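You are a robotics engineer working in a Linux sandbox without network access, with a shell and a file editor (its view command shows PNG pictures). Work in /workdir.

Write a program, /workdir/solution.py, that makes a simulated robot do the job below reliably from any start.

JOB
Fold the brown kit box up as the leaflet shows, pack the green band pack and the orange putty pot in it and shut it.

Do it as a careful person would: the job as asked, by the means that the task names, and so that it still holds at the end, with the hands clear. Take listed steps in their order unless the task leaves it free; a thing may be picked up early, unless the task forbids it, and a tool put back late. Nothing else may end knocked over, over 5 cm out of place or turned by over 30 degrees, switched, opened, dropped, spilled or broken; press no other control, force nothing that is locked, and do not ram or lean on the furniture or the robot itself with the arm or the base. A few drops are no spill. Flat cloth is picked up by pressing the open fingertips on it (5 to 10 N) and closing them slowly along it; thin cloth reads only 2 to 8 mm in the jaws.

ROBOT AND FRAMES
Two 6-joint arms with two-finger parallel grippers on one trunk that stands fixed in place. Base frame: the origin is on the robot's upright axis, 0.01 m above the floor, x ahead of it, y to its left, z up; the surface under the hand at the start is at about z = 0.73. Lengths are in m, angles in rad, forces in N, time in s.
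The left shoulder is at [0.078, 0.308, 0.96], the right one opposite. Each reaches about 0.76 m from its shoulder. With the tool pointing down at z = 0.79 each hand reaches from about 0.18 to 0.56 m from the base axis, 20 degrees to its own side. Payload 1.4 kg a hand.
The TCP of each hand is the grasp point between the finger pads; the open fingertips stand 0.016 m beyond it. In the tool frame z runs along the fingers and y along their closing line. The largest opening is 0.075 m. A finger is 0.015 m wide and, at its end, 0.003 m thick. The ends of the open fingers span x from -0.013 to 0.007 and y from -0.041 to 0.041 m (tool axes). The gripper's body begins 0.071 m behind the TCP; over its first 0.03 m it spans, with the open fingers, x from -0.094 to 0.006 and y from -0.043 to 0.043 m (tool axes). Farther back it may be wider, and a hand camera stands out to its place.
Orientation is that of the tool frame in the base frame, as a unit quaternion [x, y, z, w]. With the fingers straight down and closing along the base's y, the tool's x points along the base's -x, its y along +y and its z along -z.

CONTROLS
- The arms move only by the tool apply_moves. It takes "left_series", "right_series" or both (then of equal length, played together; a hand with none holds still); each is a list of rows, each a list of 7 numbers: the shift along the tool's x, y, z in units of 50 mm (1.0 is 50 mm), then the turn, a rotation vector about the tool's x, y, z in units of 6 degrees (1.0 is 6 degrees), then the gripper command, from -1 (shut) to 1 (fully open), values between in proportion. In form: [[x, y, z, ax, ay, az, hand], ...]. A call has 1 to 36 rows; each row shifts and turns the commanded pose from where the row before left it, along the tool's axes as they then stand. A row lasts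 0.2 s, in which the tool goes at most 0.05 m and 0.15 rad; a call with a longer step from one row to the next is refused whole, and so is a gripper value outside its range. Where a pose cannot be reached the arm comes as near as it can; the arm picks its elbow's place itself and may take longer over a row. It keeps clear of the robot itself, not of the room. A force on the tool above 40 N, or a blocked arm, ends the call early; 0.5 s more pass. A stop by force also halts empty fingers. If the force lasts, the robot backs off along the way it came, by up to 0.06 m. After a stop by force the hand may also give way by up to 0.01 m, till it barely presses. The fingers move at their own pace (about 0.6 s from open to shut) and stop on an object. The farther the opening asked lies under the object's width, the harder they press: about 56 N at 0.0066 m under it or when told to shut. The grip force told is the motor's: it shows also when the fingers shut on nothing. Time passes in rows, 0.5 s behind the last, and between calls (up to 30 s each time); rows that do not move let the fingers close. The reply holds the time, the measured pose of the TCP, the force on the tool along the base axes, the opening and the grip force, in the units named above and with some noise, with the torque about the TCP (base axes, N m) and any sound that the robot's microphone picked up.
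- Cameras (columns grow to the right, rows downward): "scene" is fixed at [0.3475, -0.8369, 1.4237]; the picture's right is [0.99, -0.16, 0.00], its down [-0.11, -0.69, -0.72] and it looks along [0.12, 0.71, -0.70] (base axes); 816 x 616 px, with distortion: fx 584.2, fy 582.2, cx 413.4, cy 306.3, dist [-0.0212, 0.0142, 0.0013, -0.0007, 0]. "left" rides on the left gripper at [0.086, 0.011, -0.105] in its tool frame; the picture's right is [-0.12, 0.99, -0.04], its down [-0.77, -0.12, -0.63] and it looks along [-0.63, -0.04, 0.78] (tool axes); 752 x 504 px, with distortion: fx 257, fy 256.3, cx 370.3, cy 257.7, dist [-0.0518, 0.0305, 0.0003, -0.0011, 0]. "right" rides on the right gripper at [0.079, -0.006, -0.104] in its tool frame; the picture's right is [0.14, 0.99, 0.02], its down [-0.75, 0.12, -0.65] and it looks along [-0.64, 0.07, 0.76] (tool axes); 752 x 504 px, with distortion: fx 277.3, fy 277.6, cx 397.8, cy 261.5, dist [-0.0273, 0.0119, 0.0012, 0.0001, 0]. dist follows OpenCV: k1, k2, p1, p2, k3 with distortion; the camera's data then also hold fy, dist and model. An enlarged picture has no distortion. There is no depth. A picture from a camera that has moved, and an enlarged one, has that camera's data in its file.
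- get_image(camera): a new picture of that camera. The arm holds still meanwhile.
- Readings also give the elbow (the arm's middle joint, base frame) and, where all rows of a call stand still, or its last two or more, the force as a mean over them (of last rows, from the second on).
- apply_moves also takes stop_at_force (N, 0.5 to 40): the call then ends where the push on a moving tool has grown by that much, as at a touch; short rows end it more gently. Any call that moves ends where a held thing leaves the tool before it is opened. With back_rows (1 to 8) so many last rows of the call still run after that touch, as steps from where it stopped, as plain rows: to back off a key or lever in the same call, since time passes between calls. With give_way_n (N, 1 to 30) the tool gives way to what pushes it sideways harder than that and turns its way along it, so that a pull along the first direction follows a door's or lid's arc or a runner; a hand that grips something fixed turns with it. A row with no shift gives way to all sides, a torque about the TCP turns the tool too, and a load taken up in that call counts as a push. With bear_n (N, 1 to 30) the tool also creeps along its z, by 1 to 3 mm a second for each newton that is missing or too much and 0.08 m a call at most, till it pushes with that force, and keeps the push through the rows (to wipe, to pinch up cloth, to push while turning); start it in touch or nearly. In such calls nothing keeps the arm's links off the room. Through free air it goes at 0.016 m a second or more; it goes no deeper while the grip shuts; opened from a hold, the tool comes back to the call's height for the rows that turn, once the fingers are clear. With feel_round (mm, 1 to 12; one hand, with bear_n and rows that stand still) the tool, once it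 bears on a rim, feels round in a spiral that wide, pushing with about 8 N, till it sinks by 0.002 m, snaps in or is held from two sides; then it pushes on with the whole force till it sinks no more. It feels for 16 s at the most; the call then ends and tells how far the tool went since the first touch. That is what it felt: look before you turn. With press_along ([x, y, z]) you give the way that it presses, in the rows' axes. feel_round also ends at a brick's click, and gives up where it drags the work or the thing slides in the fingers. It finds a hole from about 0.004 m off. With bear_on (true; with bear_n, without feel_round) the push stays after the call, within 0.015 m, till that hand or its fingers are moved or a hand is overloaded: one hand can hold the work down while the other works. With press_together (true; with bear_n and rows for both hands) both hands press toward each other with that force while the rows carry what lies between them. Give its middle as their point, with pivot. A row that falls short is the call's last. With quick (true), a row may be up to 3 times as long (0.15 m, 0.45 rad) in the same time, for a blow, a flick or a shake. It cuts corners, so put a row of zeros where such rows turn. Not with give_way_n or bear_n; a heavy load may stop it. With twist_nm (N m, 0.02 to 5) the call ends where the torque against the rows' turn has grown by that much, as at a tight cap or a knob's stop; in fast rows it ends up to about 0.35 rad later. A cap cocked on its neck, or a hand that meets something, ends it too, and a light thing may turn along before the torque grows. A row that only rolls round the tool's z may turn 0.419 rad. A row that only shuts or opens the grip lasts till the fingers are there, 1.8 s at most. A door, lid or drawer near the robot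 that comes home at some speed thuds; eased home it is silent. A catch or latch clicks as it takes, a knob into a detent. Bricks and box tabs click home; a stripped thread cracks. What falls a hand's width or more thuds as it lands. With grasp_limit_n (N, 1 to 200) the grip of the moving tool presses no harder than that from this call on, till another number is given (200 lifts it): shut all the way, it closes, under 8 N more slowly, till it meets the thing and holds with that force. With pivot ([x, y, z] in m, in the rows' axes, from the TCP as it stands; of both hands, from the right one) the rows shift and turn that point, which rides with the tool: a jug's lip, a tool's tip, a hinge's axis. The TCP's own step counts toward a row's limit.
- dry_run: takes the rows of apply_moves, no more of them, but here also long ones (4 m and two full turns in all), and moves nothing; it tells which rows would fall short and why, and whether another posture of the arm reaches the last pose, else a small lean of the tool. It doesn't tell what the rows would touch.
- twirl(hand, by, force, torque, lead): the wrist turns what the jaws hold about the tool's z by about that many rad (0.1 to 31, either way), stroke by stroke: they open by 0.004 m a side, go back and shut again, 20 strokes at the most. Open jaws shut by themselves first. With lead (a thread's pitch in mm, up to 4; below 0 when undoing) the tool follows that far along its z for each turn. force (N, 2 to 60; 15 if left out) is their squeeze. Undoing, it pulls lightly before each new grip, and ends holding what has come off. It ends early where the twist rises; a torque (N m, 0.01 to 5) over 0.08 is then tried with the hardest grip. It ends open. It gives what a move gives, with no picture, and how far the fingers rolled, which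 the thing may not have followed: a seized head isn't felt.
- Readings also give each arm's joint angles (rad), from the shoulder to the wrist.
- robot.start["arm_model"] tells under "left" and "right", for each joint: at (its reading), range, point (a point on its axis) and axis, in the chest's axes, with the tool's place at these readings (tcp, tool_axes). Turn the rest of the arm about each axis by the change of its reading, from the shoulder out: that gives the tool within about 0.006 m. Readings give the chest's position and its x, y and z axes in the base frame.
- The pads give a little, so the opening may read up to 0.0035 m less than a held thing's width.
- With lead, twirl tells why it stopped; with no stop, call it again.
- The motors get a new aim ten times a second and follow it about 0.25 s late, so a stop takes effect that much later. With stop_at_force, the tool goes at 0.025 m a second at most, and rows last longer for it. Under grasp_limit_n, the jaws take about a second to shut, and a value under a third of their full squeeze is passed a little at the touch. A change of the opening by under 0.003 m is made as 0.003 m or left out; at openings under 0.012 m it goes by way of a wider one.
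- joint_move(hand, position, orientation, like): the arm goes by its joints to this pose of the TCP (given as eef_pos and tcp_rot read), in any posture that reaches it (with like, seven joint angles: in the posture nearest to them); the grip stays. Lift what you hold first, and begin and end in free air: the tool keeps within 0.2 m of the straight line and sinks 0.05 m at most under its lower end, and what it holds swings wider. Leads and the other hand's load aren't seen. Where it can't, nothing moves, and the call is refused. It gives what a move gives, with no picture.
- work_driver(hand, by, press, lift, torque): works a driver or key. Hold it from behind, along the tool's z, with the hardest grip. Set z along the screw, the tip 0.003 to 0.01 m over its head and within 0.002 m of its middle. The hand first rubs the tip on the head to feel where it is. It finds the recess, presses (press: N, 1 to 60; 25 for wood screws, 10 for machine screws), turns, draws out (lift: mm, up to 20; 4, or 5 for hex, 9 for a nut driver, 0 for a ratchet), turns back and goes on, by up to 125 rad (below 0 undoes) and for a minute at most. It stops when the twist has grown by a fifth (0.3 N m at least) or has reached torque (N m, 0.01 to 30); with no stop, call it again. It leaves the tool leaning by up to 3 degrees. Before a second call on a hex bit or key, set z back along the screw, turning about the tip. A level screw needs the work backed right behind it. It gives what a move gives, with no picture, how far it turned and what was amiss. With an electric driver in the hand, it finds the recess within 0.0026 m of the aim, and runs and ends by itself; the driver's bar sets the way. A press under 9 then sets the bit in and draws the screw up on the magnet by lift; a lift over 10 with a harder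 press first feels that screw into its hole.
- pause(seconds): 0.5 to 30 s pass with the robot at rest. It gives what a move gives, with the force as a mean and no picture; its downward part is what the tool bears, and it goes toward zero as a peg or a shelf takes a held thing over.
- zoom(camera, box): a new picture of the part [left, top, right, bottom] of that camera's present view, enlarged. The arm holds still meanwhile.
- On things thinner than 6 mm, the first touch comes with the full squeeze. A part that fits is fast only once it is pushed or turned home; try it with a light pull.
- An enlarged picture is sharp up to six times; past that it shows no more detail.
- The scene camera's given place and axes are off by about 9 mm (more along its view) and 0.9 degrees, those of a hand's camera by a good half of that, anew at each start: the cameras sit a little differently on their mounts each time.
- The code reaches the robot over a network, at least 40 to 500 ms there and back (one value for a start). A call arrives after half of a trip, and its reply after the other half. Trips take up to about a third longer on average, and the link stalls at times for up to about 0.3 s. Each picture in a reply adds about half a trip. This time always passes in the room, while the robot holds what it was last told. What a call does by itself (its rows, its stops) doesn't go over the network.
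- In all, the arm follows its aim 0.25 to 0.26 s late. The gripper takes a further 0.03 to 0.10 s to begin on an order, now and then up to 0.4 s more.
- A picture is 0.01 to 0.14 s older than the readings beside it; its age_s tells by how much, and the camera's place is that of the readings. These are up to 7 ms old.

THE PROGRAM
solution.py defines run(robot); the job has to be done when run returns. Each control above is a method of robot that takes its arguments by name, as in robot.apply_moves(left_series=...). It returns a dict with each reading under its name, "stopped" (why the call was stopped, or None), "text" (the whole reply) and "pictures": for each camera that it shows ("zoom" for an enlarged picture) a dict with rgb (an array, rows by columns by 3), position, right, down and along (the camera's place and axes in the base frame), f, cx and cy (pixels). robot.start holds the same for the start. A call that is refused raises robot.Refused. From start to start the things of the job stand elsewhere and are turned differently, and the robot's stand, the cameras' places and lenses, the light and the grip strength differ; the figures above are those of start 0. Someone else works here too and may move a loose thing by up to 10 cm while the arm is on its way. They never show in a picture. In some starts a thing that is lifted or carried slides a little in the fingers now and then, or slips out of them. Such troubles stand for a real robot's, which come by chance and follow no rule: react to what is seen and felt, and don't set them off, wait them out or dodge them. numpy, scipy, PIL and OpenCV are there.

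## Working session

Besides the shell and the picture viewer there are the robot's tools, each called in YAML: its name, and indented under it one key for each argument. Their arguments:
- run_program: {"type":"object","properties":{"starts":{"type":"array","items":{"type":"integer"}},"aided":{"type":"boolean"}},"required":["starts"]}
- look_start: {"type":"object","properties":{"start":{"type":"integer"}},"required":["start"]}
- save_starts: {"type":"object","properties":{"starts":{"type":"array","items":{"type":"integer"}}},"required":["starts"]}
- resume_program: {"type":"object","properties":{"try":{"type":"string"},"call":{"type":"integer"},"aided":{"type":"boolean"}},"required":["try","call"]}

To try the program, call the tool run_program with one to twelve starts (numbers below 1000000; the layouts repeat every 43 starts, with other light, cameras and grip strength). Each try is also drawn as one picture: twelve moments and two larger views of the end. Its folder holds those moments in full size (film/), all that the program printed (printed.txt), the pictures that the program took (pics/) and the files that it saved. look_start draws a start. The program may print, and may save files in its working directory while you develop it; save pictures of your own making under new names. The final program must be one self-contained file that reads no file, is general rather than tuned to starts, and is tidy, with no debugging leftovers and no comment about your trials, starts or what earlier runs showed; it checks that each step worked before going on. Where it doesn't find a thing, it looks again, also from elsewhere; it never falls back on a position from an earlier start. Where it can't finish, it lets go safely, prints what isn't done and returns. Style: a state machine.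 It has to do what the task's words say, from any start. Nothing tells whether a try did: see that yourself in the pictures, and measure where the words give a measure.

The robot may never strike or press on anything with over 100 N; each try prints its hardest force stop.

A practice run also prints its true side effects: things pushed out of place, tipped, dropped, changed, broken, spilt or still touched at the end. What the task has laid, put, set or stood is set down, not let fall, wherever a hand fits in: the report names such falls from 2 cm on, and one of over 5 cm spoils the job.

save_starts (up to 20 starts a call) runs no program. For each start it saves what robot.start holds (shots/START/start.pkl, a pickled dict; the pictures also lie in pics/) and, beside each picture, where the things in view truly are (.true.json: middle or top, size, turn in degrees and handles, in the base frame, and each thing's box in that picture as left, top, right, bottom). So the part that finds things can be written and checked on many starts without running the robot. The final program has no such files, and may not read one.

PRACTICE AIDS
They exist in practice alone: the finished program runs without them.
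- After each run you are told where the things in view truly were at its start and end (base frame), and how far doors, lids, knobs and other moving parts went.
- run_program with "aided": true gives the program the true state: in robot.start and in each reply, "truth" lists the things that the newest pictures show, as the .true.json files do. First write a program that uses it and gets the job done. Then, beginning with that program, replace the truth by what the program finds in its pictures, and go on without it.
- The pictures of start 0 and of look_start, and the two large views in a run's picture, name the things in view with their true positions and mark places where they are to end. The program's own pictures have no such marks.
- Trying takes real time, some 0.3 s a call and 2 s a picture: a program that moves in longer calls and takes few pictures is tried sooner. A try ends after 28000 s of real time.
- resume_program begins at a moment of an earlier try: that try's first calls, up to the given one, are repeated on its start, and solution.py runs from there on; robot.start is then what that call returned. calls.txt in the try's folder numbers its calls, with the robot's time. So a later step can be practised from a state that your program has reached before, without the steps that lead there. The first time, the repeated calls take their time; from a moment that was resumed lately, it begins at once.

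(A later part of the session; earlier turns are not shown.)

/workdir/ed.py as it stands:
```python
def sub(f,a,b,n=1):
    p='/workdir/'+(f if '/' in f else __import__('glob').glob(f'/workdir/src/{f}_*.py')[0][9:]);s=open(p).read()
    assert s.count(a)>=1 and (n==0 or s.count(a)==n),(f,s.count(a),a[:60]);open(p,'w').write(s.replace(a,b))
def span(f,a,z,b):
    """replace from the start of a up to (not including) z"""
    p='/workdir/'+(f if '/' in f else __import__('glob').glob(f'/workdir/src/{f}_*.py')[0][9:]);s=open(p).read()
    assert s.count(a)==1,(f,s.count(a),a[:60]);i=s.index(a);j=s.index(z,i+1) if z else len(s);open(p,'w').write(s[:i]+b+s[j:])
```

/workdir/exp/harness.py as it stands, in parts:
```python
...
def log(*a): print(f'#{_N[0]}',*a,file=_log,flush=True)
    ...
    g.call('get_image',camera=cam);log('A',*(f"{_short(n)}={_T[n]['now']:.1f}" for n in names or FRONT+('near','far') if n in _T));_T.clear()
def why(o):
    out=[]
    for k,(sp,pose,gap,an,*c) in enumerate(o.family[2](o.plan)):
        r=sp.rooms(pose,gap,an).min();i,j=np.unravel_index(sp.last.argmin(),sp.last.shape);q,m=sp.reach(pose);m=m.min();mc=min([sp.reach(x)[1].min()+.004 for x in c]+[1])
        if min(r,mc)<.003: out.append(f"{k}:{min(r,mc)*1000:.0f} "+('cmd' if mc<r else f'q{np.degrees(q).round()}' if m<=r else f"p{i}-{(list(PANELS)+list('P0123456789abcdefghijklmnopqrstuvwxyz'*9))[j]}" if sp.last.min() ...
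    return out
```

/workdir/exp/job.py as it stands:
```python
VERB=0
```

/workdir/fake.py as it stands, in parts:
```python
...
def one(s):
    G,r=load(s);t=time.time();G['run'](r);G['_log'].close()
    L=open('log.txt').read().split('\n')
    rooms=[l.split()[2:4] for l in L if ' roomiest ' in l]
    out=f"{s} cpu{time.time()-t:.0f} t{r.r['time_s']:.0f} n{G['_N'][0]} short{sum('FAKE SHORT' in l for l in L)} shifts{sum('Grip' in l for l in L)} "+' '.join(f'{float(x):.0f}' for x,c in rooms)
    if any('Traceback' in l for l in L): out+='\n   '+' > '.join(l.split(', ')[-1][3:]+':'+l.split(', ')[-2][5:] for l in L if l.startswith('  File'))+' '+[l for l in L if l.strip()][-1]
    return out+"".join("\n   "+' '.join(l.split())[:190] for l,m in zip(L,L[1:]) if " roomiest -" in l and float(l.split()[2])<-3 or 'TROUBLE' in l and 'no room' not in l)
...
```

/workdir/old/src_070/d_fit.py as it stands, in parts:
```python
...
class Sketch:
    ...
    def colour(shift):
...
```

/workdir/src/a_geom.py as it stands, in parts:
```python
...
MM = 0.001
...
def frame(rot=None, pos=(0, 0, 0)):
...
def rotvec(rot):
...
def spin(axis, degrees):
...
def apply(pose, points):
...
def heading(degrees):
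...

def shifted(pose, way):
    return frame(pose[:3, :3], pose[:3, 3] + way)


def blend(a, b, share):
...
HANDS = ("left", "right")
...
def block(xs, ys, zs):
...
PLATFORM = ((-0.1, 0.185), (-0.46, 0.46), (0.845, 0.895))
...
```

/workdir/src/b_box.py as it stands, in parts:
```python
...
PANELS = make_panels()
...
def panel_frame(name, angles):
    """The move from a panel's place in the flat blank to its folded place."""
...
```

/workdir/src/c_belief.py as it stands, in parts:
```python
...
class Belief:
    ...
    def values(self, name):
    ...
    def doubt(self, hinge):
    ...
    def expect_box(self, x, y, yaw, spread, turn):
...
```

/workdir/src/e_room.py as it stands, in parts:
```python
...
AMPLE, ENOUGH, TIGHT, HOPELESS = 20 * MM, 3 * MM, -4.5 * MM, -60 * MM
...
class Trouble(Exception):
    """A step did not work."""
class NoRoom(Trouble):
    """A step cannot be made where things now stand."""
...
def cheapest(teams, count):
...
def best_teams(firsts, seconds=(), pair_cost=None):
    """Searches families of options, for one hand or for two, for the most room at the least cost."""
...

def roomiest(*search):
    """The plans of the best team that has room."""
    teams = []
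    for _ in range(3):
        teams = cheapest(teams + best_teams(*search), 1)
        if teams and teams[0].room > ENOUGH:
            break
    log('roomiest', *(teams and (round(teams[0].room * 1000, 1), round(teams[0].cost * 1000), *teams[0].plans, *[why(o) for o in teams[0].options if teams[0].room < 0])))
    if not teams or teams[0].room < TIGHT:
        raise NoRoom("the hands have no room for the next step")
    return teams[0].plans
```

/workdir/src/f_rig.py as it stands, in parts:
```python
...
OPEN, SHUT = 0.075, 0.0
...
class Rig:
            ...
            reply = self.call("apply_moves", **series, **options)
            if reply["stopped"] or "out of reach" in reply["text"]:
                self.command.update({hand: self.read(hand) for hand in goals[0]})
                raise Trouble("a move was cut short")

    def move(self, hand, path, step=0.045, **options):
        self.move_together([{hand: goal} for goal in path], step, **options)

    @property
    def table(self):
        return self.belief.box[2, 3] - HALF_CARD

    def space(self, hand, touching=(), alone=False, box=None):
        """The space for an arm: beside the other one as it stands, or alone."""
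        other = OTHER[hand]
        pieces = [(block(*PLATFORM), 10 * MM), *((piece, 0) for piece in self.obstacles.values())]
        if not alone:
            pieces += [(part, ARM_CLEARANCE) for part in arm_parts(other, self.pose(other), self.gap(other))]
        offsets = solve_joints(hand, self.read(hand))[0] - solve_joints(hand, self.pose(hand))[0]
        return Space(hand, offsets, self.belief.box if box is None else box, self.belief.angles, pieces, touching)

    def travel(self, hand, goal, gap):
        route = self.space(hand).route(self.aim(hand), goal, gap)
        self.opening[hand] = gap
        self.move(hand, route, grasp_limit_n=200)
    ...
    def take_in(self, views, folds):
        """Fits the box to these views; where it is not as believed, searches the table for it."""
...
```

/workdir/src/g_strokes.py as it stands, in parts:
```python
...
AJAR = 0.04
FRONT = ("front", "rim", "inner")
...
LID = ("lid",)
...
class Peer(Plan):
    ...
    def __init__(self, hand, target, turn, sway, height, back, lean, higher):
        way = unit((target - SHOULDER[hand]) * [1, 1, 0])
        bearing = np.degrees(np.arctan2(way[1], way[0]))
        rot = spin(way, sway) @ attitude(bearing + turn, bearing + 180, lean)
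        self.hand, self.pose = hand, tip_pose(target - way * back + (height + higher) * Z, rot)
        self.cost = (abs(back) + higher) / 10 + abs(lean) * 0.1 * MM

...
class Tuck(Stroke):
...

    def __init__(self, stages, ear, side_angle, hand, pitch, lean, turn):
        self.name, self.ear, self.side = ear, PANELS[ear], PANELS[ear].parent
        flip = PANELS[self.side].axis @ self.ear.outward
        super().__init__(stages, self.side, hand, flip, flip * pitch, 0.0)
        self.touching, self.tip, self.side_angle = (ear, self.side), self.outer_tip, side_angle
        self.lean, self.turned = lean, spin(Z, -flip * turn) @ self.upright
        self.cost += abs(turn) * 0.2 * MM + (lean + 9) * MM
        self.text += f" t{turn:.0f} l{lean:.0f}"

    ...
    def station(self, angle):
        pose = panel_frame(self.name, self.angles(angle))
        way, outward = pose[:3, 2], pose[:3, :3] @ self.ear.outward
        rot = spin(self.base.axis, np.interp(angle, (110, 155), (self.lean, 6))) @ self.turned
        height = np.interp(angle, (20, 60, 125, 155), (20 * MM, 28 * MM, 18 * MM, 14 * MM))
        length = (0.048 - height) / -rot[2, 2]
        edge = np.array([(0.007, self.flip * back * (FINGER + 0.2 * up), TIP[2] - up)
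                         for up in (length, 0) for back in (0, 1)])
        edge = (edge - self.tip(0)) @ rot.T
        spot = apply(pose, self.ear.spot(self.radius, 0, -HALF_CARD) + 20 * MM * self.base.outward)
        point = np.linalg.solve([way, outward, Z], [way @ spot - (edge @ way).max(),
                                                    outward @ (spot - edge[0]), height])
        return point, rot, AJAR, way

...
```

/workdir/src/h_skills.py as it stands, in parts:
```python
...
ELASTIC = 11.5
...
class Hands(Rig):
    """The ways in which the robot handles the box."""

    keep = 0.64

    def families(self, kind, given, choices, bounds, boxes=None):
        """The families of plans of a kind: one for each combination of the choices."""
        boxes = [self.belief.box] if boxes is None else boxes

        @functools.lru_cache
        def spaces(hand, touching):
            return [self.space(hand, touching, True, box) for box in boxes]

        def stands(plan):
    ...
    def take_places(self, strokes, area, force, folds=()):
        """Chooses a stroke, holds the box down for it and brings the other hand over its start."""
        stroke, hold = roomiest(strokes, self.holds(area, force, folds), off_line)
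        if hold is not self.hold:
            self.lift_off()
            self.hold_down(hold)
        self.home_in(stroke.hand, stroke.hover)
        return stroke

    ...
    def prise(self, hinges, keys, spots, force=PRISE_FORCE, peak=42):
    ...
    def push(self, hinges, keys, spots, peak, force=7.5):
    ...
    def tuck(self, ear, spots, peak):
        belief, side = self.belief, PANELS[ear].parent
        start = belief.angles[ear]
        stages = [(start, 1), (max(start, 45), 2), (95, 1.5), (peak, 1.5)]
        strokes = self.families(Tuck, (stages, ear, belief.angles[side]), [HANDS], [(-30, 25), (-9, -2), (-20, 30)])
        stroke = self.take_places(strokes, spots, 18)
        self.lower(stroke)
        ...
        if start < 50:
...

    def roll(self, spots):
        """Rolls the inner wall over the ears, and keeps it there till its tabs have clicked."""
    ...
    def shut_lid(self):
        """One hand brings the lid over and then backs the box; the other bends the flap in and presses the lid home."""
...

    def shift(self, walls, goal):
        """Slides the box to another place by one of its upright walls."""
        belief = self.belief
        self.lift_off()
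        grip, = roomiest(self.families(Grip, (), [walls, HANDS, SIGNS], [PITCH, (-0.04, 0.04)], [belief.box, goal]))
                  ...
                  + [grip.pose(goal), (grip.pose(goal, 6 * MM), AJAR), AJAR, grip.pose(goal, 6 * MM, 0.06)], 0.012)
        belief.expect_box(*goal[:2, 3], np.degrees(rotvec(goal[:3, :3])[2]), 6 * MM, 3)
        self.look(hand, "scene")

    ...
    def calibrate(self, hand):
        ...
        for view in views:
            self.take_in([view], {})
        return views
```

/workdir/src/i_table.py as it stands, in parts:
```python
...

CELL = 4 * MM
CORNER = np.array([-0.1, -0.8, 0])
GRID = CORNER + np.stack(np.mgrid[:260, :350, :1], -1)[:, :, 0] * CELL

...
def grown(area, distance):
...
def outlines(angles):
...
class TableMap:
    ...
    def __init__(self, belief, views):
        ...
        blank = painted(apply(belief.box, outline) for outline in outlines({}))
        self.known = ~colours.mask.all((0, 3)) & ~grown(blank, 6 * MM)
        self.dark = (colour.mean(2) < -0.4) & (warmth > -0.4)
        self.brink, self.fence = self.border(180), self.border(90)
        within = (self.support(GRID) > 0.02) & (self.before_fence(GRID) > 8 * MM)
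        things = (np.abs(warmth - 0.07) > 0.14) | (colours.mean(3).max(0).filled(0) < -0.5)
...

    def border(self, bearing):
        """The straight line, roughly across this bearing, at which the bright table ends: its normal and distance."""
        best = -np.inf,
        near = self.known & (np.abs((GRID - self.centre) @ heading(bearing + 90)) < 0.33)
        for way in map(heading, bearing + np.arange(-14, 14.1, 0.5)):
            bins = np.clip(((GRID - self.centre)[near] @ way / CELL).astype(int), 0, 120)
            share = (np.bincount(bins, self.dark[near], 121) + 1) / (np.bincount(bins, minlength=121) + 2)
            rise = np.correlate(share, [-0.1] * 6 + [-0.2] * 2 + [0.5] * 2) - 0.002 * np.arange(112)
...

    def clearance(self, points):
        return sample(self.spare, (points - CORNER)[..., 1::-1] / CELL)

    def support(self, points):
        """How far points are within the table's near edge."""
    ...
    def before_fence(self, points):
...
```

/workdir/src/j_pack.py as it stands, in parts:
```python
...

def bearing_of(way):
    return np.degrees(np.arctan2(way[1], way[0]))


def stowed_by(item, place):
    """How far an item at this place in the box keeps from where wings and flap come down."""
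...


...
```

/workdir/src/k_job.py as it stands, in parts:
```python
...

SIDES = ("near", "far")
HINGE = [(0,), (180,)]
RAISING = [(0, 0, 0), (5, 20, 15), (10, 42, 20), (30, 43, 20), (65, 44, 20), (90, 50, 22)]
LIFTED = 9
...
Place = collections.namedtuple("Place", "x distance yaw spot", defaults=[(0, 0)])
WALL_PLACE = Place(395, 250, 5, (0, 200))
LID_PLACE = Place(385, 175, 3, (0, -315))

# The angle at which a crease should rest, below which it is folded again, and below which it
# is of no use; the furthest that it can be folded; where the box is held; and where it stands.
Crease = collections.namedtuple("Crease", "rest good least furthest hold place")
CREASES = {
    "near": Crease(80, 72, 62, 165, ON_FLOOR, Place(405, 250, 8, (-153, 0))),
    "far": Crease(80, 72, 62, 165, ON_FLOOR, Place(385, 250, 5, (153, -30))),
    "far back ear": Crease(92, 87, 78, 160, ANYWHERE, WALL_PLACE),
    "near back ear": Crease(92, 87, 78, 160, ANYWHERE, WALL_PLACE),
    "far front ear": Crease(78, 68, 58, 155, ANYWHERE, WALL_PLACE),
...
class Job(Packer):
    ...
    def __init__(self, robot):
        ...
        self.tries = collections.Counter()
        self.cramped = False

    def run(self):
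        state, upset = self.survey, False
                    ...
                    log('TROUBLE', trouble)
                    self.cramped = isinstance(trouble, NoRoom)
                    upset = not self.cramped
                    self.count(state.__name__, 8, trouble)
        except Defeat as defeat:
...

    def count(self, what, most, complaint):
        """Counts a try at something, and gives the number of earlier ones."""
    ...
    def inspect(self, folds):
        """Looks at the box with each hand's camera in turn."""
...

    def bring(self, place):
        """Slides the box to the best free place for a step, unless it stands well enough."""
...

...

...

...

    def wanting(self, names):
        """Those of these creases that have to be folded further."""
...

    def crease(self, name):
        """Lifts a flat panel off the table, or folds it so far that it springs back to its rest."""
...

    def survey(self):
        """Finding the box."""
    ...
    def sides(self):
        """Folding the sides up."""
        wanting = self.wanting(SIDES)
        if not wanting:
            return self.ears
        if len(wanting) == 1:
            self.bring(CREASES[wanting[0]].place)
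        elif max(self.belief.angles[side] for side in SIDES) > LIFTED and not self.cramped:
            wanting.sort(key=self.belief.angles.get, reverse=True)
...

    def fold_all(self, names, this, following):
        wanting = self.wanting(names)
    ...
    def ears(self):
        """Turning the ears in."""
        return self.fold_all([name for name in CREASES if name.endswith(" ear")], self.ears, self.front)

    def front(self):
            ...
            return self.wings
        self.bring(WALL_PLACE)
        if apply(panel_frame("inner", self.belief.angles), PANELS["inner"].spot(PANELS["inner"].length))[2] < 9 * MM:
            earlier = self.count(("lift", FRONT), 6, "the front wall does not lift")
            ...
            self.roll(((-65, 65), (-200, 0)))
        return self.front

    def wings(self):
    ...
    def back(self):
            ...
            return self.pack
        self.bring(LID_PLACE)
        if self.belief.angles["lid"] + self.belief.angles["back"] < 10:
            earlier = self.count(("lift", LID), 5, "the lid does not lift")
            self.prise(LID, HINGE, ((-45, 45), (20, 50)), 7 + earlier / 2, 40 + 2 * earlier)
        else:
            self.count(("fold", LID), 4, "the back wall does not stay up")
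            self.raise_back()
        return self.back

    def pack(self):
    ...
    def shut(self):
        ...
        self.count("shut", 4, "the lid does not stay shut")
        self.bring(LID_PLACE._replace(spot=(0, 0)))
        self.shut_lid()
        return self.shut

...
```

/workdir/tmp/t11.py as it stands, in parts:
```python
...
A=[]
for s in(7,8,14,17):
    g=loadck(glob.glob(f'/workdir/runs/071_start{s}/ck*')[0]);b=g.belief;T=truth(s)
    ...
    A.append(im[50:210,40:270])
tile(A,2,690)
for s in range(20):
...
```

View /workdir/tmp/m.png

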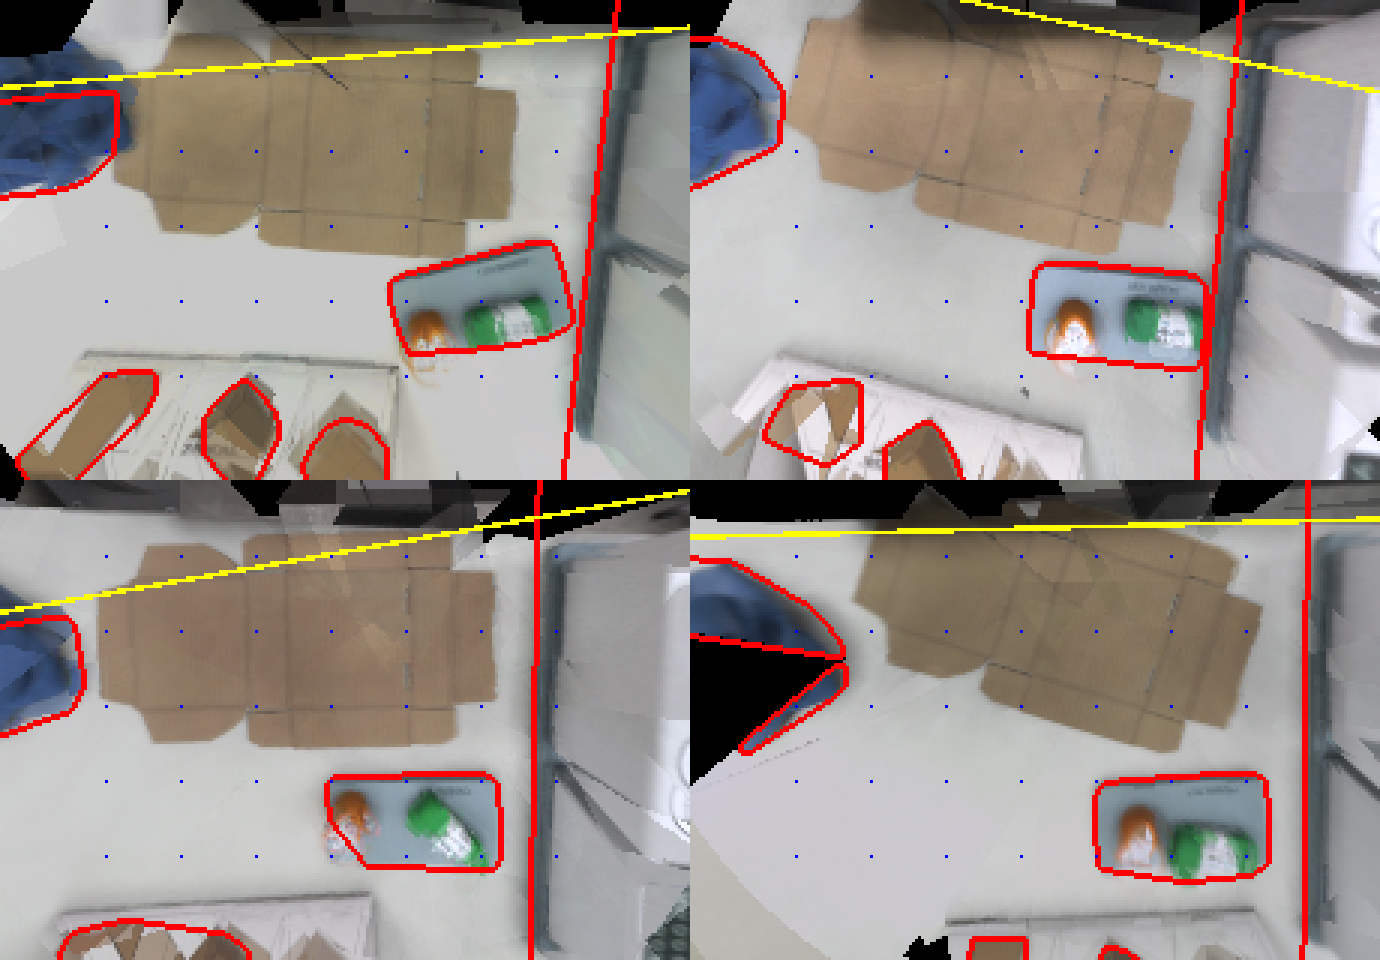

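```bash
cd /workdir && python3 - <<'E'
from ed import *
span('e','def roomiest(*search):',None,'''def roomiest(*search):
    """The room of the best team, and its plans."""
    teams = []
    for _ in range(3):
        teams = cheapest(teams + best_teams(*search), 1)
        if teams and not 3 * TIGHT < teams[0].room < ENOUGH:
            break
    log('roomiest', *(teams and (round(teams[0].room * 1000, 1), round(teams[0].cost * 1000), *teams[0].plans, *[why(o) for o in teams[0].options if teams[0].room < 0])))
    return (teams[0].room, teams[0].plans) if teams else (HOPELESS, None)
''')
for f in 'hj': sub(f,'roomiest(','self.choose(',0)
sub('h','''    keep = 0.64

''','''    keep, room = 0.64, np.inf

    def choose(self, *search):
        room, plans = roomiest(*search)
        self.room = min(self.room, room)
        if room < TIGHT:
            raise NoRoom("the hands have no room for the next step")
        return plans

''')
sub('h','''            self.take_in([view], {})
        return views
''','''            self.take_in([view], {})
        return views


class Rehearsal(Hands):
    """Plans a step as if the box stood elsewhere, to learn how much room the hands would have."""

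    def __init__(self, hands, stand, step):
        vars(self).update(vars(hands), belief=copy.deepcopy(hands.belief), hold=None, room=np.inf)
        self.belief.expect_box(*stand, MM, 1)
        with contextlib.suppress(Trouble):
            step(self)

    def travel(self, hand, goal, gap):
        raise Trouble("a rehearsal makes no moves")
''')
sub('g','def __init__(self, stages, ear, side_angle, hand, pitch, lean, turn):','def __init__(self, stages, ear, side_angle, hand, pitch, lean, turn, gap):')
sub('g','''        self.lean, self.turned = lean, spin(Z, -flip * turn) @ self.upright
        self.cost += abs(turn) * 0.2 * MM + (lean + 9) * MM
''','''        self.lean, self.gap, self.turned = lean, gap, spin(Z, -flip * turn) @ self.upright
        self.cost += abs(turn) * 0.2 * MM + (lean + 9) * MM + 0.3 * (gap - AJAR)
''')
sub('g','return point, rot, AJAR, way','return point, rot, self.gap, way')
sub('h','''[HANDS], [(-30, 25), (-9, -2), (-20, 30)])''','''[HANDS],
                                [(-30, 25), (-9, -2), (-20, 30), (AJAR, OPEN)])''')
span('k','    def bring(self, place):','    def wanting(self','''    def crowding(self, stand, spot):
        """By how much, at this stand, the card lacks free table, and a spot beside it."""
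        belief = self.belief
        rim = np.vstack([a + (np.roll(a, 1, 0) - a) * share for a in outlines(belief.angles) for share in (0, 0.33, 0.67)])
        rim, pose = rim[rim[:, 2] < 0.025], belief.box_at(stand)
        spot = apply(pose, [(*spot, 0)] * np.array(MM))
        return np.maximum([6 * MM - self.map.clearance(apply(pose, rim)).min(),
                           -self.map.clearance(apply(blend(belief.box, pose, 0.5), rim)).min() / 2,
                           0.1 - self.map.support(pose[:3, 3]),
                           18 * MM - self.map.clearance(spot).min(), 14 * MM - self.map.support(spot).min()], 0)

    def stands(self, place):
        """Free stands for the box near a place; first the present one, if it is nearly as good."""
        def misfit(stand, wish):
            distance = self.map.before_fence(stand * (1, 1, 0))
            return np.r_[((stand[0] / MM, distance / MM, stand[2]) - wish) / (20, 20, 7),
                         self.crowding(stand, place.spot) / (5 * MM)]

        for number, wish in enumerate(place[:3] + VARIATIONS):
            ideal = np.array([wish[0] * MM, self.map.before_fence(wish[0] * MM * X) - wish[1] * MM, wish[2]])
            best = min((least_squares(misfit, ideal + offset, x_scale=(0.02, 0.02, 7), diff_step=0.01, args=(wish,))
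                        for offset in block((-0.02, 0.02), (-0.02, 0.02), (-8, 8))), key=lambda result: result.cost)
            if number == 0 and (misfit(self.belief.stand, wish) ** 2).sum() / 2 < best.cost + 1.5:
                yield self.belief.stand
            yield best.x

    def perform(self, place, step):
        """Makes a step, after sliding the box to where the hands have room for it."""
        belief, tried = self.belief, []
        walls = [side for side in SIDES if belief.angles[side] > 60]
        for stand in self.stands(place) if walls else ():
            room = Rehearsal(self, stand, step).room
            log('stand', stand * [1000, 1000, 1], round(room * 1000, 1), self.crowding(stand, place.spot) * 1000)
            tried.append((room - 1.5 * MM * bool(tried), stand))
            if room > 0:
                break
        stand = max(tried, key=lambda pair: pair[0])[1] if tried else belief.stand
        if (stand != belief.stand).any():
            self.shift(walls, stand)
        return step(self)

''')
span('k','    def crease(self, name):','    def survey(self','''    def next_stroke(self, name):
        """Lifts a flat panel off the table, or folds it so far that it springs back to its rest."""
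        crease = CREASES[name]
        peak = min(ELASTIC + crease.rest / self.keep, crease.furthest)
        if name in EARS:
            return lambda hands: hands.tuck(name, crease.hold, peak)
        if self.belief.angles[name] > LIFTED:
            return lambda hands: hands.push((name,), HINGE, crease.hold, peak, 7.5 if name in SIDES else 6)
        force = (9 if name in SIDES else 8) + self.tries["lift", name]
        return lambda hands: hands.prise((name,), HINGE, crease.hold, force)

    def crease(self, name):
        """Makes the next stroke on a crease, and learns how much of a fold the card keeps."""
        crease, belief = CREASES[name], self.belief
        reached = self.perform(crease.place, self.next_stroke(name))
        if reached is None:
            self.count(("lift", name), 5, "the %s panel does not lift" % name)
            return
        self.count(("fold", name), 5, "the %s panel does not stay folded" % name)
        if belief.doubt(name) > 4:
            self.inspect({name: crease.rest})
        if belief.angles[name] > 0.6 * crease.rest and reached > 90:
            self.keep = np.clip(belief.angles[name] / (reached - ELASTIC), 0.4, 0.8)

''')
span('k','''        wanting = self.wanting(SIDES)
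''','    def fold_all','''        def ease(side):
            room = Rehearsal(self, self.belief.stand, self.next_stroke(side)).room
            return min(room, ENOUGH) - self.crowding(self.belief.stand, CREASES[side].place.spot).sum() / 2

        order = sorted(SIDES, key=self.belief.angles.get, reverse=True)
        if self.belief.angles[order[0]] <= LIFTED:
            order.sort(key=ease, reverse=True)
        return self.fold_all(order, self.sides, self.ears)

''')
sub('k','''            self.bring(CREASES[wanting[0]].place)
''','')
sub('k','[name for name in CREASES if name.endswith(" ear")]','EARS')
sub('k','''SIDES = ("near", "far")
''','''SIDES = ("near", "far")
EARS = ("far back ear", "near back ear", "far front ear", "near front ear")
''')
sub('k','''LID_PLACE = Place(385, 175, 3, (0, -315))
''','''LID_PLACE = Place(385, 175, 3, (0, -315))
VARIATIONS = np.array([(0, 0, 0), (0, 0, -10), (0, 0, 10), (25, 0, 0), (-25, 0, 0), (0, 35, 0), (0, -35, 0),
                       (-25, 0, -18), (25, 0, 18)])
''')
span('k','''        self.bring(WALL_PLACE)
''','        return self.front\n','''        behind = (-65, 65), (-65, 0)
        if apply(panel_frame("inner", self.belief.angles), PANELS["inner"].spot(PANELS["inner"].length))[2] < 9 * MM:
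            force = 8 + self.count(("lift", FRONT), 6, "the front wall does not lift") / 2
            self.perform(WALL_PLACE, lambda hands: hands.prise(FRONT, RAISING, behind, force, 70))
        elif angles[0] < 25:
            self.count(("fold", FRONT), 4, "the front wall does not stay up")
            self.perform(WALL_PLACE, lambda hands: hands.push(FRONT, RAISING, behind, 140, 6))
        else:
            self.count(("roll", FRONT), 4, "the tabs do not click")
            self.perform(WALL_PLACE, lambda hands: hands.roll(((-65, 65), (-200, 0))))
''')
span('k','''        self.bring(LID_PLACE)
''','        return self.back\n','''        if self.belief.angles["lid"] + self.belief.angles["back"] < 10:
            earlier = self.count(("lift", LID), 5, "the lid does not lift")
            spots = (-45, 45), (20, 50)
            self.perform(LID_PLACE, lambda hands: hands.prise(LID, HINGE, spots, 7 + earlier / 2, 40 + 2 * earlier))
        else:
            self.count(("fold", LID), 4, "the back wall does not stay up")
            self.perform(LID_PLACE, Hands.raise_back)
''')
sub('k','''        self.bring(LID_PLACE._replace(spot=(0, 0)))
        self.shut_lid()
''','''        self.perform(LID_PLACE._replace(spot=(0, 0)), Hands.shut_lid)
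''')
sub('k','''        self.cramped = False

    def run''','''
    def run''')
sub('k','''                    self.cramped = isinstance(trouble, NoRoom)
                    upset = not self.cramped
''','''                    upset = True
''')
sub('c','''    @property
    def angles(self):''','''    @property
    def stand(self):
        return np.array([*self.values("box")[:2], self.yaw])

    def box_at(self, stand):
        return frame(spin(Z, stand[2]), (*stand[:2], self.values("box")[2]))

    @property
    def angles(self):''')
sub('h','''    def shift(self, walls, goal):
        """Slides the box to another place by one of its upright walls."""
        belief = self.belief
''','''    def shift(self, walls, stand):
        """Slides the box to another stand by one of its upright walls."""
        belief, goal = self.belief, self.belief.box_at(stand)
''')
sub('h','belief.expect_box(*goal[:2, 3], np.degrees(rotvec(goal[:3, :3])[2]), 6 * MM, 3)','belief.expect_box(*stand, 6 * MM, 3)')
# table edge
sub('i','''        self.known = ~colours.mask.all((0, 3)) & ~grown(blank, 6 * MM)
        self.dark = (colour.mean(2) < -0.4) & (warmth > -0.4)
        self.brink, self.fence = self.border(180), self.border(90)
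''','''        self.blank = grown(blank, 6 * MM)
        self.known = ~colours.mask.all((0, 3)) & ~self.blank
        shade = colour.mean(2) * (warmth > -0.4) * self.known
        self.brink, self.fence = self.border(180, shade < -0.7), self.border(90, shade < -0.4)
''')
sub('i','def border(self, bearing):','def border(self, bearing, dark):')
sub('i','''        near = self.known & (np.abs((GRID - self.centre) @ heading(bearing + 90)) < 0.33)
''','''        near = np.abs((GRID - self.centre) @ heading(bearing + 90)) < 0.33
        weight = (self.known + 0.1 * self.blank)[near]
''')
sub('i','(np.bincount(bins, self.dark[near], 121) + 1) / (np.bincount(bins, minlength=121) + 2)','(np.bincount(bins, dark[near], 121) + 1) / (np.bincount(bins, weight, 121) + 2)')
E
sed -i 's/for s in(7,8,14,17):/for s in(1,3,4,5,7,8,10,12,14,17):/; s/tile(A,2,690)/tile(A,4,400)/; /^for s in range(20)/,$d' tmp/t11.py; rm -f tmp/m.png; python3 tmp/t11.py
```

```text
(no output)
```

View /workdir/tmp/m.png

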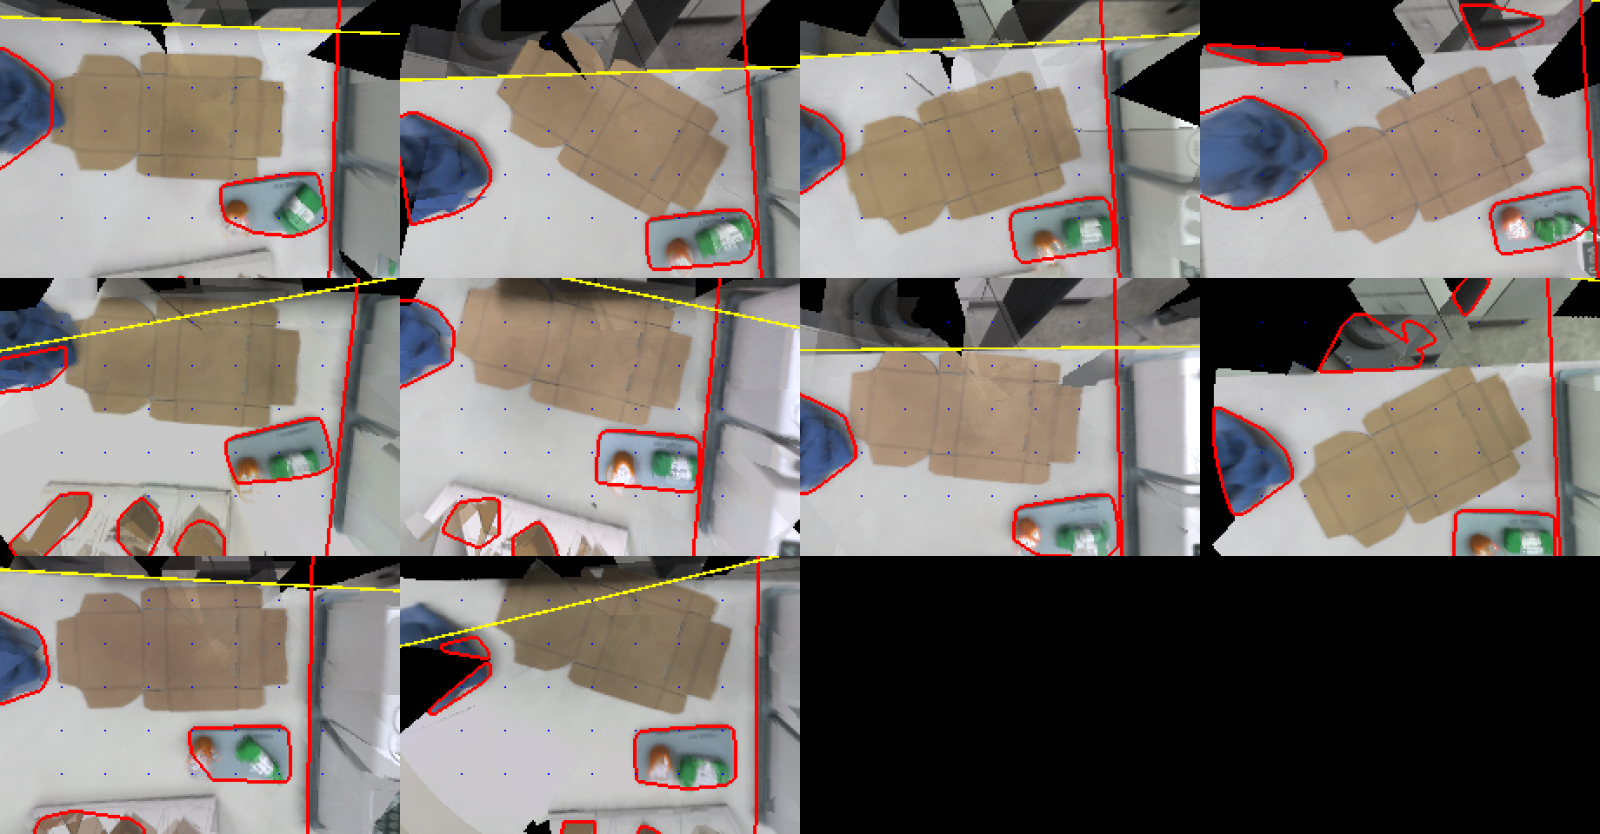

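```bash
cd /workdir && python3 - <<'E'
from ed import *
span('i','        self.blank = grown','        within =','''        self.known = ~colours.mask.all((0, 3)) & ~grown(blank, 6 * MM)
        self.dark = (colour.mean(2) < -0.4) & (warmth > -0.4) & (GRID[..., 0] > SHADOW)
        self.fence = self.border(90, 14)
        self.brink = self.border(bearing_of(self.fence[0]) + 90, 4)
''')
span('i','    def border(self','    def clearance','''    def border(self, bearing, play):
        """The straight line, roughly across this bearing, at which the bright table ends: its normal and distance."""
        best = 0.2, 0.3 + self.centre @ heading(bearing), tuple(heading(bearing))
        near = self.known & (np.abs((GRID - self.centre) @ heading(bearing + 90)) < 0.33)
        for way in map(heading, bearing + np.arange(-play, play + 0.1, 0.5)):
            bins = np.clip(((GRID - self.centre)[near] @ way / CELL).astype(int), 0, 120)
            share = np.bincount(bins, self.dark[near], 121) / (np.bincount(bins, minlength=121) + 4)
            rise = np.correlate(share, [-0.1] * 6 + [-0.2] * 2 + [0.5] * 2) - 0.002 * np.arange(112)
            step = rise[15:].argmax() + 15
            best = max(best, (rise[step], (step + 8) * CELL + self.centre @ way, tuple(way)))
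        log('border', round(best[0], 2), round(best[1], 3))
        return np.array(best[2]), best[1]

''')
sub('i','''CELL = 4 * MM
''','''CELL = 4 * MM
SHADOW = PLATFORM[0][1] + 0.025
''')
sub('i','(self.support(GRID) > 0.02) & (self.before_fence(GRID) > 8 * MM)','(self.support(GRID) > 0.02) & (self.before_fence(GRID) > 8 * MM) & (GRID[..., 0] > SHADOW)')
span('j','def bearing_of(way):','def stowed_by','')
sub('a','def shifted(pose','''def bearing_of(way):
    return np.degrees(np.arctan2(way[1], way[0]))


def shifted(pose''')
sub('g','np.degrees(np.arctan2(way[1], way[0]))','bearing_of(way)')
sub('h','np.degrees(np.arctan2(way[1], way[0]))','bearing_of(way)')
E
rm -f tmp/m.png; python3 tmp/t11.py | tr '\n' ';'
```

```text
border 0.53 0.141;border 0.2 -0.071;border 0.53 0.137;border 0.75 -0.26;border 0.39 0.041;border 0.21 -0.205;border 0.48 0.227;border 0.29 -0.213;border 0.54 0.189;border 0.2 -0.007;border 0.45 0.103;border 0.2 0.012;border 0.37 0.079;border 0.72 -0.253;border 0.43 0.154;border 0.5 -0.295;border 0.61 0.078;border 0.2 -0.013;border 0.55 0.182;border 0.2 0.008;
```

View /workdir/tmp/m.png

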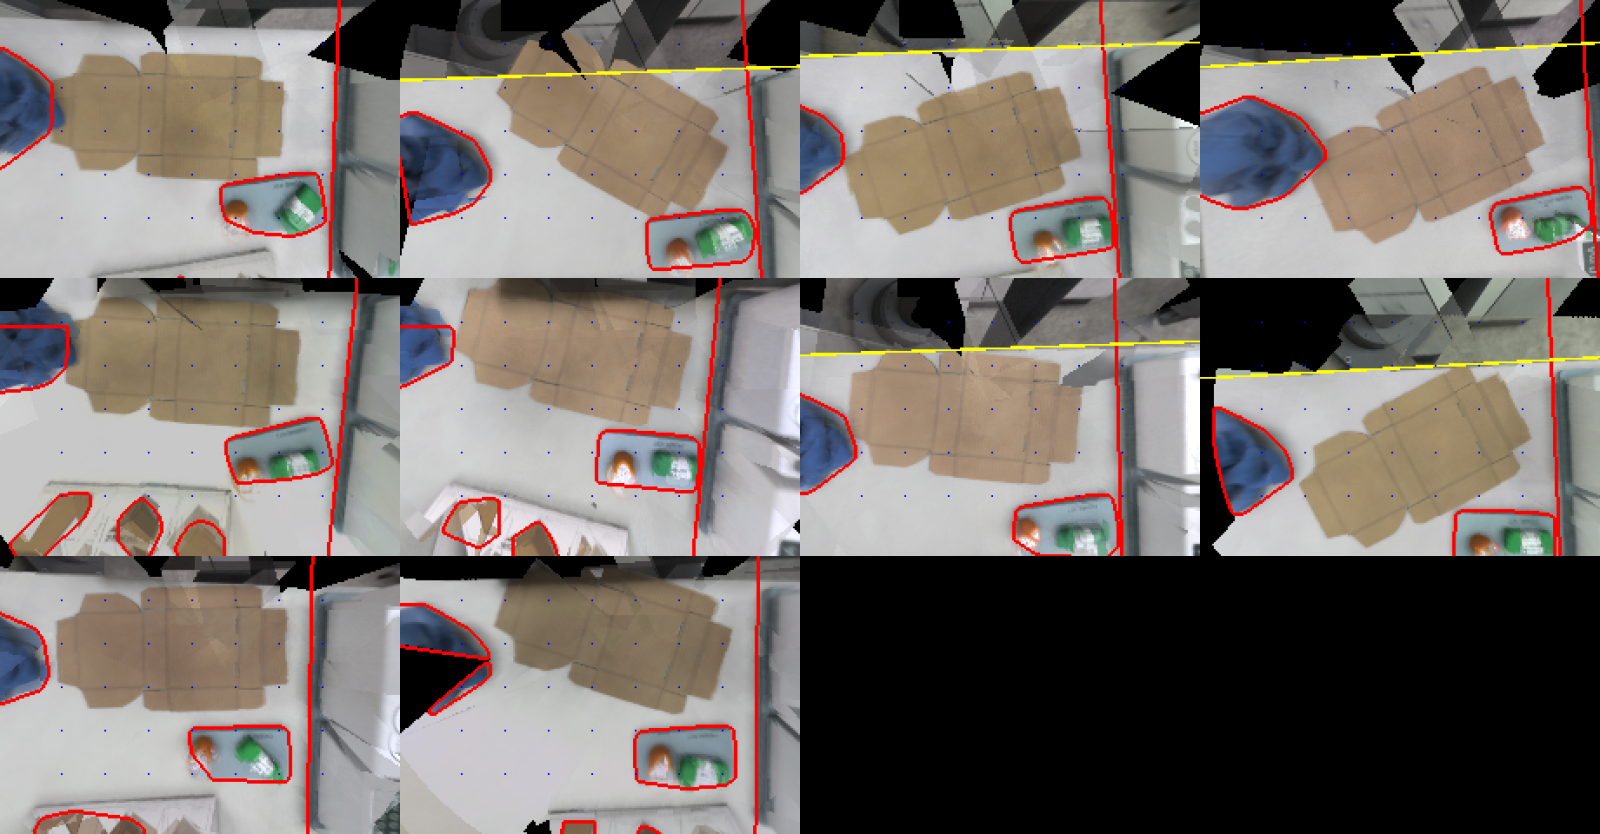

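```bash
cd /workdir && python3 - <<'E'
from ed import *
sub('i',"        log('border', round(best[0], 2), round(best[1], 3))\n","")
sub('e',"    log('roomiest', *(teams and (round(teams[0].room * 1000, 1), round(teams[0].cost * 1000), *teams[0].plans, *[why(o) for o in teams[0].options if teams[0].room < 0])))\n","    log_team(teams)\n")
sub('exp/harness.py','def why(o):','''_REH=[0];_ri=Rehearsal.__init__
def _rinit(*a):
    _REH[0]=1
    try: _ri(*a)
    finally: _REH[0]=0
Rehearsal.__init__=_rinit
def log_team(teams):
    if not _REH[0] or 'FAKE' in globals() and teams and teams[0].room<0: log('rehearsed' if _REH[0] else 'roomiest', *(teams and (round(teams[0].room * 1000, 1), round(teams[0].cost * 1000), *teams[0].plans, *[why(o) for o in teams[0].options if teams[0].room < 0])))
def why(o):''')
sub('./fake.py',"if ' roomiest ' in l]","if ' roomiest ' in l and 'Grip' not in l and 'Peer' not in l]")
E
./mk exp/job.py && time python3 fake.py 7 8 3 10
```

```text
7 cpu259 t870 n358 short0 shifts6 7 9 8 8 10 17 0 1 13 -16 7 3 7 7 12 8 10 -0 10 -1 15 -1 1 8 2 5 6 3
   #161 roomiest -15.6 367 Push left inner at-14 f-1 p-16 g70 Hold right [ 34. -42.] lean [-5. -6.] x [-1. -0.2] ['0:-14 q[-56. 28. 42. 7. 11. 117.]', '1:-8 q[-60. 26. 26. 25. 12. 113.]', '2:-2
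8 cpu283 t950 n372 short0 shifts7 4 10 5 6 15 15 0 4 14 -12 7 6 14 6 12 8 5 6 9 1 16 -2 2 12 2 7 7 2
   #160 roomiest -12.3 249 Push left inner at-15 f-1 p-20 g75 Hold right [ 37. -33.] lean [ 9. -17.] x [-0.4 -0.9] ['0:-11 q[-60. 35. 28. 11. 14. 121.]', '1:-5 q[-63. 35. 12. 28. 15. 117.]', '2
3 cpu189 t894 n360 short0 shifts5 13 14 5 8 12 16 10 11 15 7 3 7 5 12 9 3 6 9 8 14 -2 -27 1 6 -27 9 1 4 8 3
   #322 roomiest -26.8 315 Take left green e0 t22 l30 a0 g75 ['0:-27 p12-4', '1:-11 p12-4']
   #333 roomiest -26.6 314 Take left green e0 t22 l30 a0 g75 ['0:-27 p12-4', '1:-10 p12-4']
10 cpu225 t1002 n383 short0 shifts6 12 11 4 8 10 27 -0 14 15 5 3 12 6 14 11 5 7 12 12 17 -2 6 6 9 -16 1 2 4 8 3
   #355 roomiest -16.5 224 Take left green e0 t22 l45 a0 g75 ['0:-16 p12-2', '1:-16 p12-2']
real	8m28.640s
user	15m48.035s
sys	0m0.849s
```

```bash
cd /workdir && grep -E "stand|TROUBLE" tmp/fake7/log.txt | cut -c1-100 | tr -s ' ' | awk '{printf "%s; ", $0} END {print ""}' | sed 's/\[0. 0. 0. 0. 0.\]//g; s/stand //g'; grep -E "^#1(4[5-9]|5|6|7).*(rehearsed|roomiest)" tmp/fake7/log.txt | cut -c1-200 | tr -s ' '; grep -E "^#3[2-9].*(roomiest)" tmp/fake3/log.txt | cut -c1-200 | tr -s ' '
```

```text
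#49 [ 369.1 -110.1 15.4] 10.0 [1.8 0. 0. 0. 0. ]; #65 [ 369.1 -110.1 15.4] 9.5 [1.8 0. 0. 0. 0. ]; #76 [ 369.1 -110.1 15.4] 10.6 [1.8 0. 0. 0. 0. ]; #95 [ 369.1 -110.1 15.4] 16.1 [1.8 0. 0. 0. 0. ]; #114 [ 369.1 -110.1 15.4] -14.0 [1.8 0. 0. 0. 0. ]; #114 [ 365.2 -106.8 13.9] -11.4 [1.6 0. 0. 0. 0. ]; #114 [ 351.6 -107.6 7.1] 0.4 [2.2 0. 0. 0. 0. ]; #136 [ 351.6 -107.6 7.1] 1.3 ; #149 [ 351.6 -107.6 7.1] 14.3 ; #161 [ 351.6 -107.6 7.1] 0.6 ; #161 TROUBLE the hands have no room for the next step; #168 [ 351.6 -107.6 7.1] -15.3 ; #168 [ 359.8 -108.1 10. ] -9.3 [1.5 0. 0. 0. 0. ]; #168 [ 352.5 -105.4 6.9] -16.4 [1.5 0. 0. 0. 0. ]; #168 [ 372.3 -113.4 17. ] 9.6 [2. 0. 0. 0. 0.]; #186 [ 372.3 -113.4 17. ] 7.1 [2. 0. 0. 0. 0.]; #211 [330.1 34.8 3.3] 13.1 [1.9 1.6 0. 0. 0. ]; #227 [330.1 34.8 3.3] 9.3 [1.9 0. 0. 0. 0. ]; #240 [330.1 34.8 3.3] -8.2 [1.9 0. 0. 0. 0. ]; #240 [334.2 36.7 9.4] 9.4 [2.2 0. 0. 0. 0. ]; #255 [334.2 36.7 9.4] 8.6 [2.2 0. 0. 0. 0. ]; #268 [334.2 36.7 9.4] 13.4 [2.2 0. 0. 0. 0. ]; #280 [334.2 36.7 9.4] 7.2 [2.2 0. 0. 0. 0. ]; #290 [343. -36.7 7.5] 12.5 [1.7 0. 0. 0. 0. ]; #308 [343. -36.7 7.5] -1.0 [1.7 0. 0. 0. 0. ]; #308 [344. -37.4 8.1] -1.5 [1.9 0. 0. 0. 0. ]; #308 [333.8 -38.3 -2. ] -1.8 [2.2 0.3 0. 0. 0. ]; #308 [348.1 -24.3 13.1] -2.0 [1.7 0. 0. 0. 0. ]; #308 [352.1 -43.5 12.8] -2.0 [2.2 0. 0. 0. 0. ]; #308 [337.4 -20.1 6.8] -2.0 [1.1 0. 0. 0. 0. ]; #308 [352. -69.4 8. ] -1.8 [1.9 0. 0. 0. 0. ]; #308 [337.4 3.2 6.4] -1.8 [1.9 0. 0. 0. 0. ]; #308 [323.8 -34.8 -13.3] -11.4 [1.8 0. 0. 0. 0. ]; #308 [350.5 -37.5 15.1] -2.0 [2. 0. 0. 0. 0.]; #344 [343. -36.7 7.5] 2.6 [1.7 0. 0. 0. 0. ]; 
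#149 roomiest 13.0 9 Prise left inner at-5 f1 p2 g54 Hold right [ -6. -44.] lean [ 0. -1.] x [-1. -0.3]
#161 roomiest -15.6 367 Push left inner at-14 f-1 p-16 g70 Hold right [ 34. -42.] lean [-5. -6.] x [-1. -0.2] ['0:-14 q[-56. 28. 42. 7. 11. 117.]', '1:-8 q[-60. 26. 26. 25. 12. 113.]', '2:-2
#164 roomiest 32.9 6 Peer
#167 roomiest 45.2 3 Peer
#168 rehearsed -15.3 357 Push left inner at-15 f-1 p-16 g68 Hold right [ 39. -47.] lean [ 13. -12.] x [-0.1 -1. ] ['0:-14 q[-57. 28. 42. 7. 12. 117.]', '1:-8 q[-60. 26. 27. 25. 12. 113.]', '2
#168 rehearsed -9.3 182 Push left inner at-15 f-1 p-15 g75 Hold right [ -9. -62.] lean [14. -2.] x [0.2 1. ] ['0:-8 q[-57. 29. 39. 10. 11. 113.]', '1:-3 q[-60. 28. 23. 27. 12. 110.]', '2:3 q[-
#168 rehearsed -16.4 407 Push left inner at-15 f-1 p-17 g66 Hold right [ 21. -41.] lean [ 16. -12.] x [-0.3 -0.9] ['0:-15 q[-56. 28. 43. 6. 12. 117.]', '1:-8 q[-60. 26. 28. 24. 13. 114.]', '2
#168 roomiest 13.7 1 Grip right far at0 f1 p0 g0
#171 roomiest 6.8 14 Push left inner at1 f1 p5 g43 Hold right [ -2. -65.] lean [-22. -7.] x [-0.9 0.1]
#321 roomiest 11.3 5 Peer
#322 roomiest -26.8 315 Take left green e0 t22 l30 a0 g75 ['0:-27 p12-4', '1:-11 p12-4']
#322 roomiest 10.7 12 Peer
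#323 roomiest 1.4 42 Take left orang e129 t1 l50 a0 g75
#327 roomiest 6.3 10 Put left 30,-10 y-67 l35 r0 [39.3 53.9 6.5]
#332 roomiest 11.9 5 Peer
#333 roomiest -26.6 314 Take left green e0 t22 l30 a0 g75 ['0:-27 p12-4', '1:-10 p12-4']
#333 roomiest 9.0 46 <sol.Drag object at 0x7f37c310d240>
#336 roomiest 13.3 4 Peer
#337 roomiest 1.3 36 Take left green e0 t17 l28 a0 g75
#341 roomiest 4.2 7 Put left -35,8 y-94 l28 r-2 [34.2 12.9 12.1]
#346 roomiest 8.5 2 Poke right lid at-0 f-1 p4 s0.0 g75
#346 roomiest 3.1 11 Poke left lid at0 f-1 p-0 s0.1 g0
```

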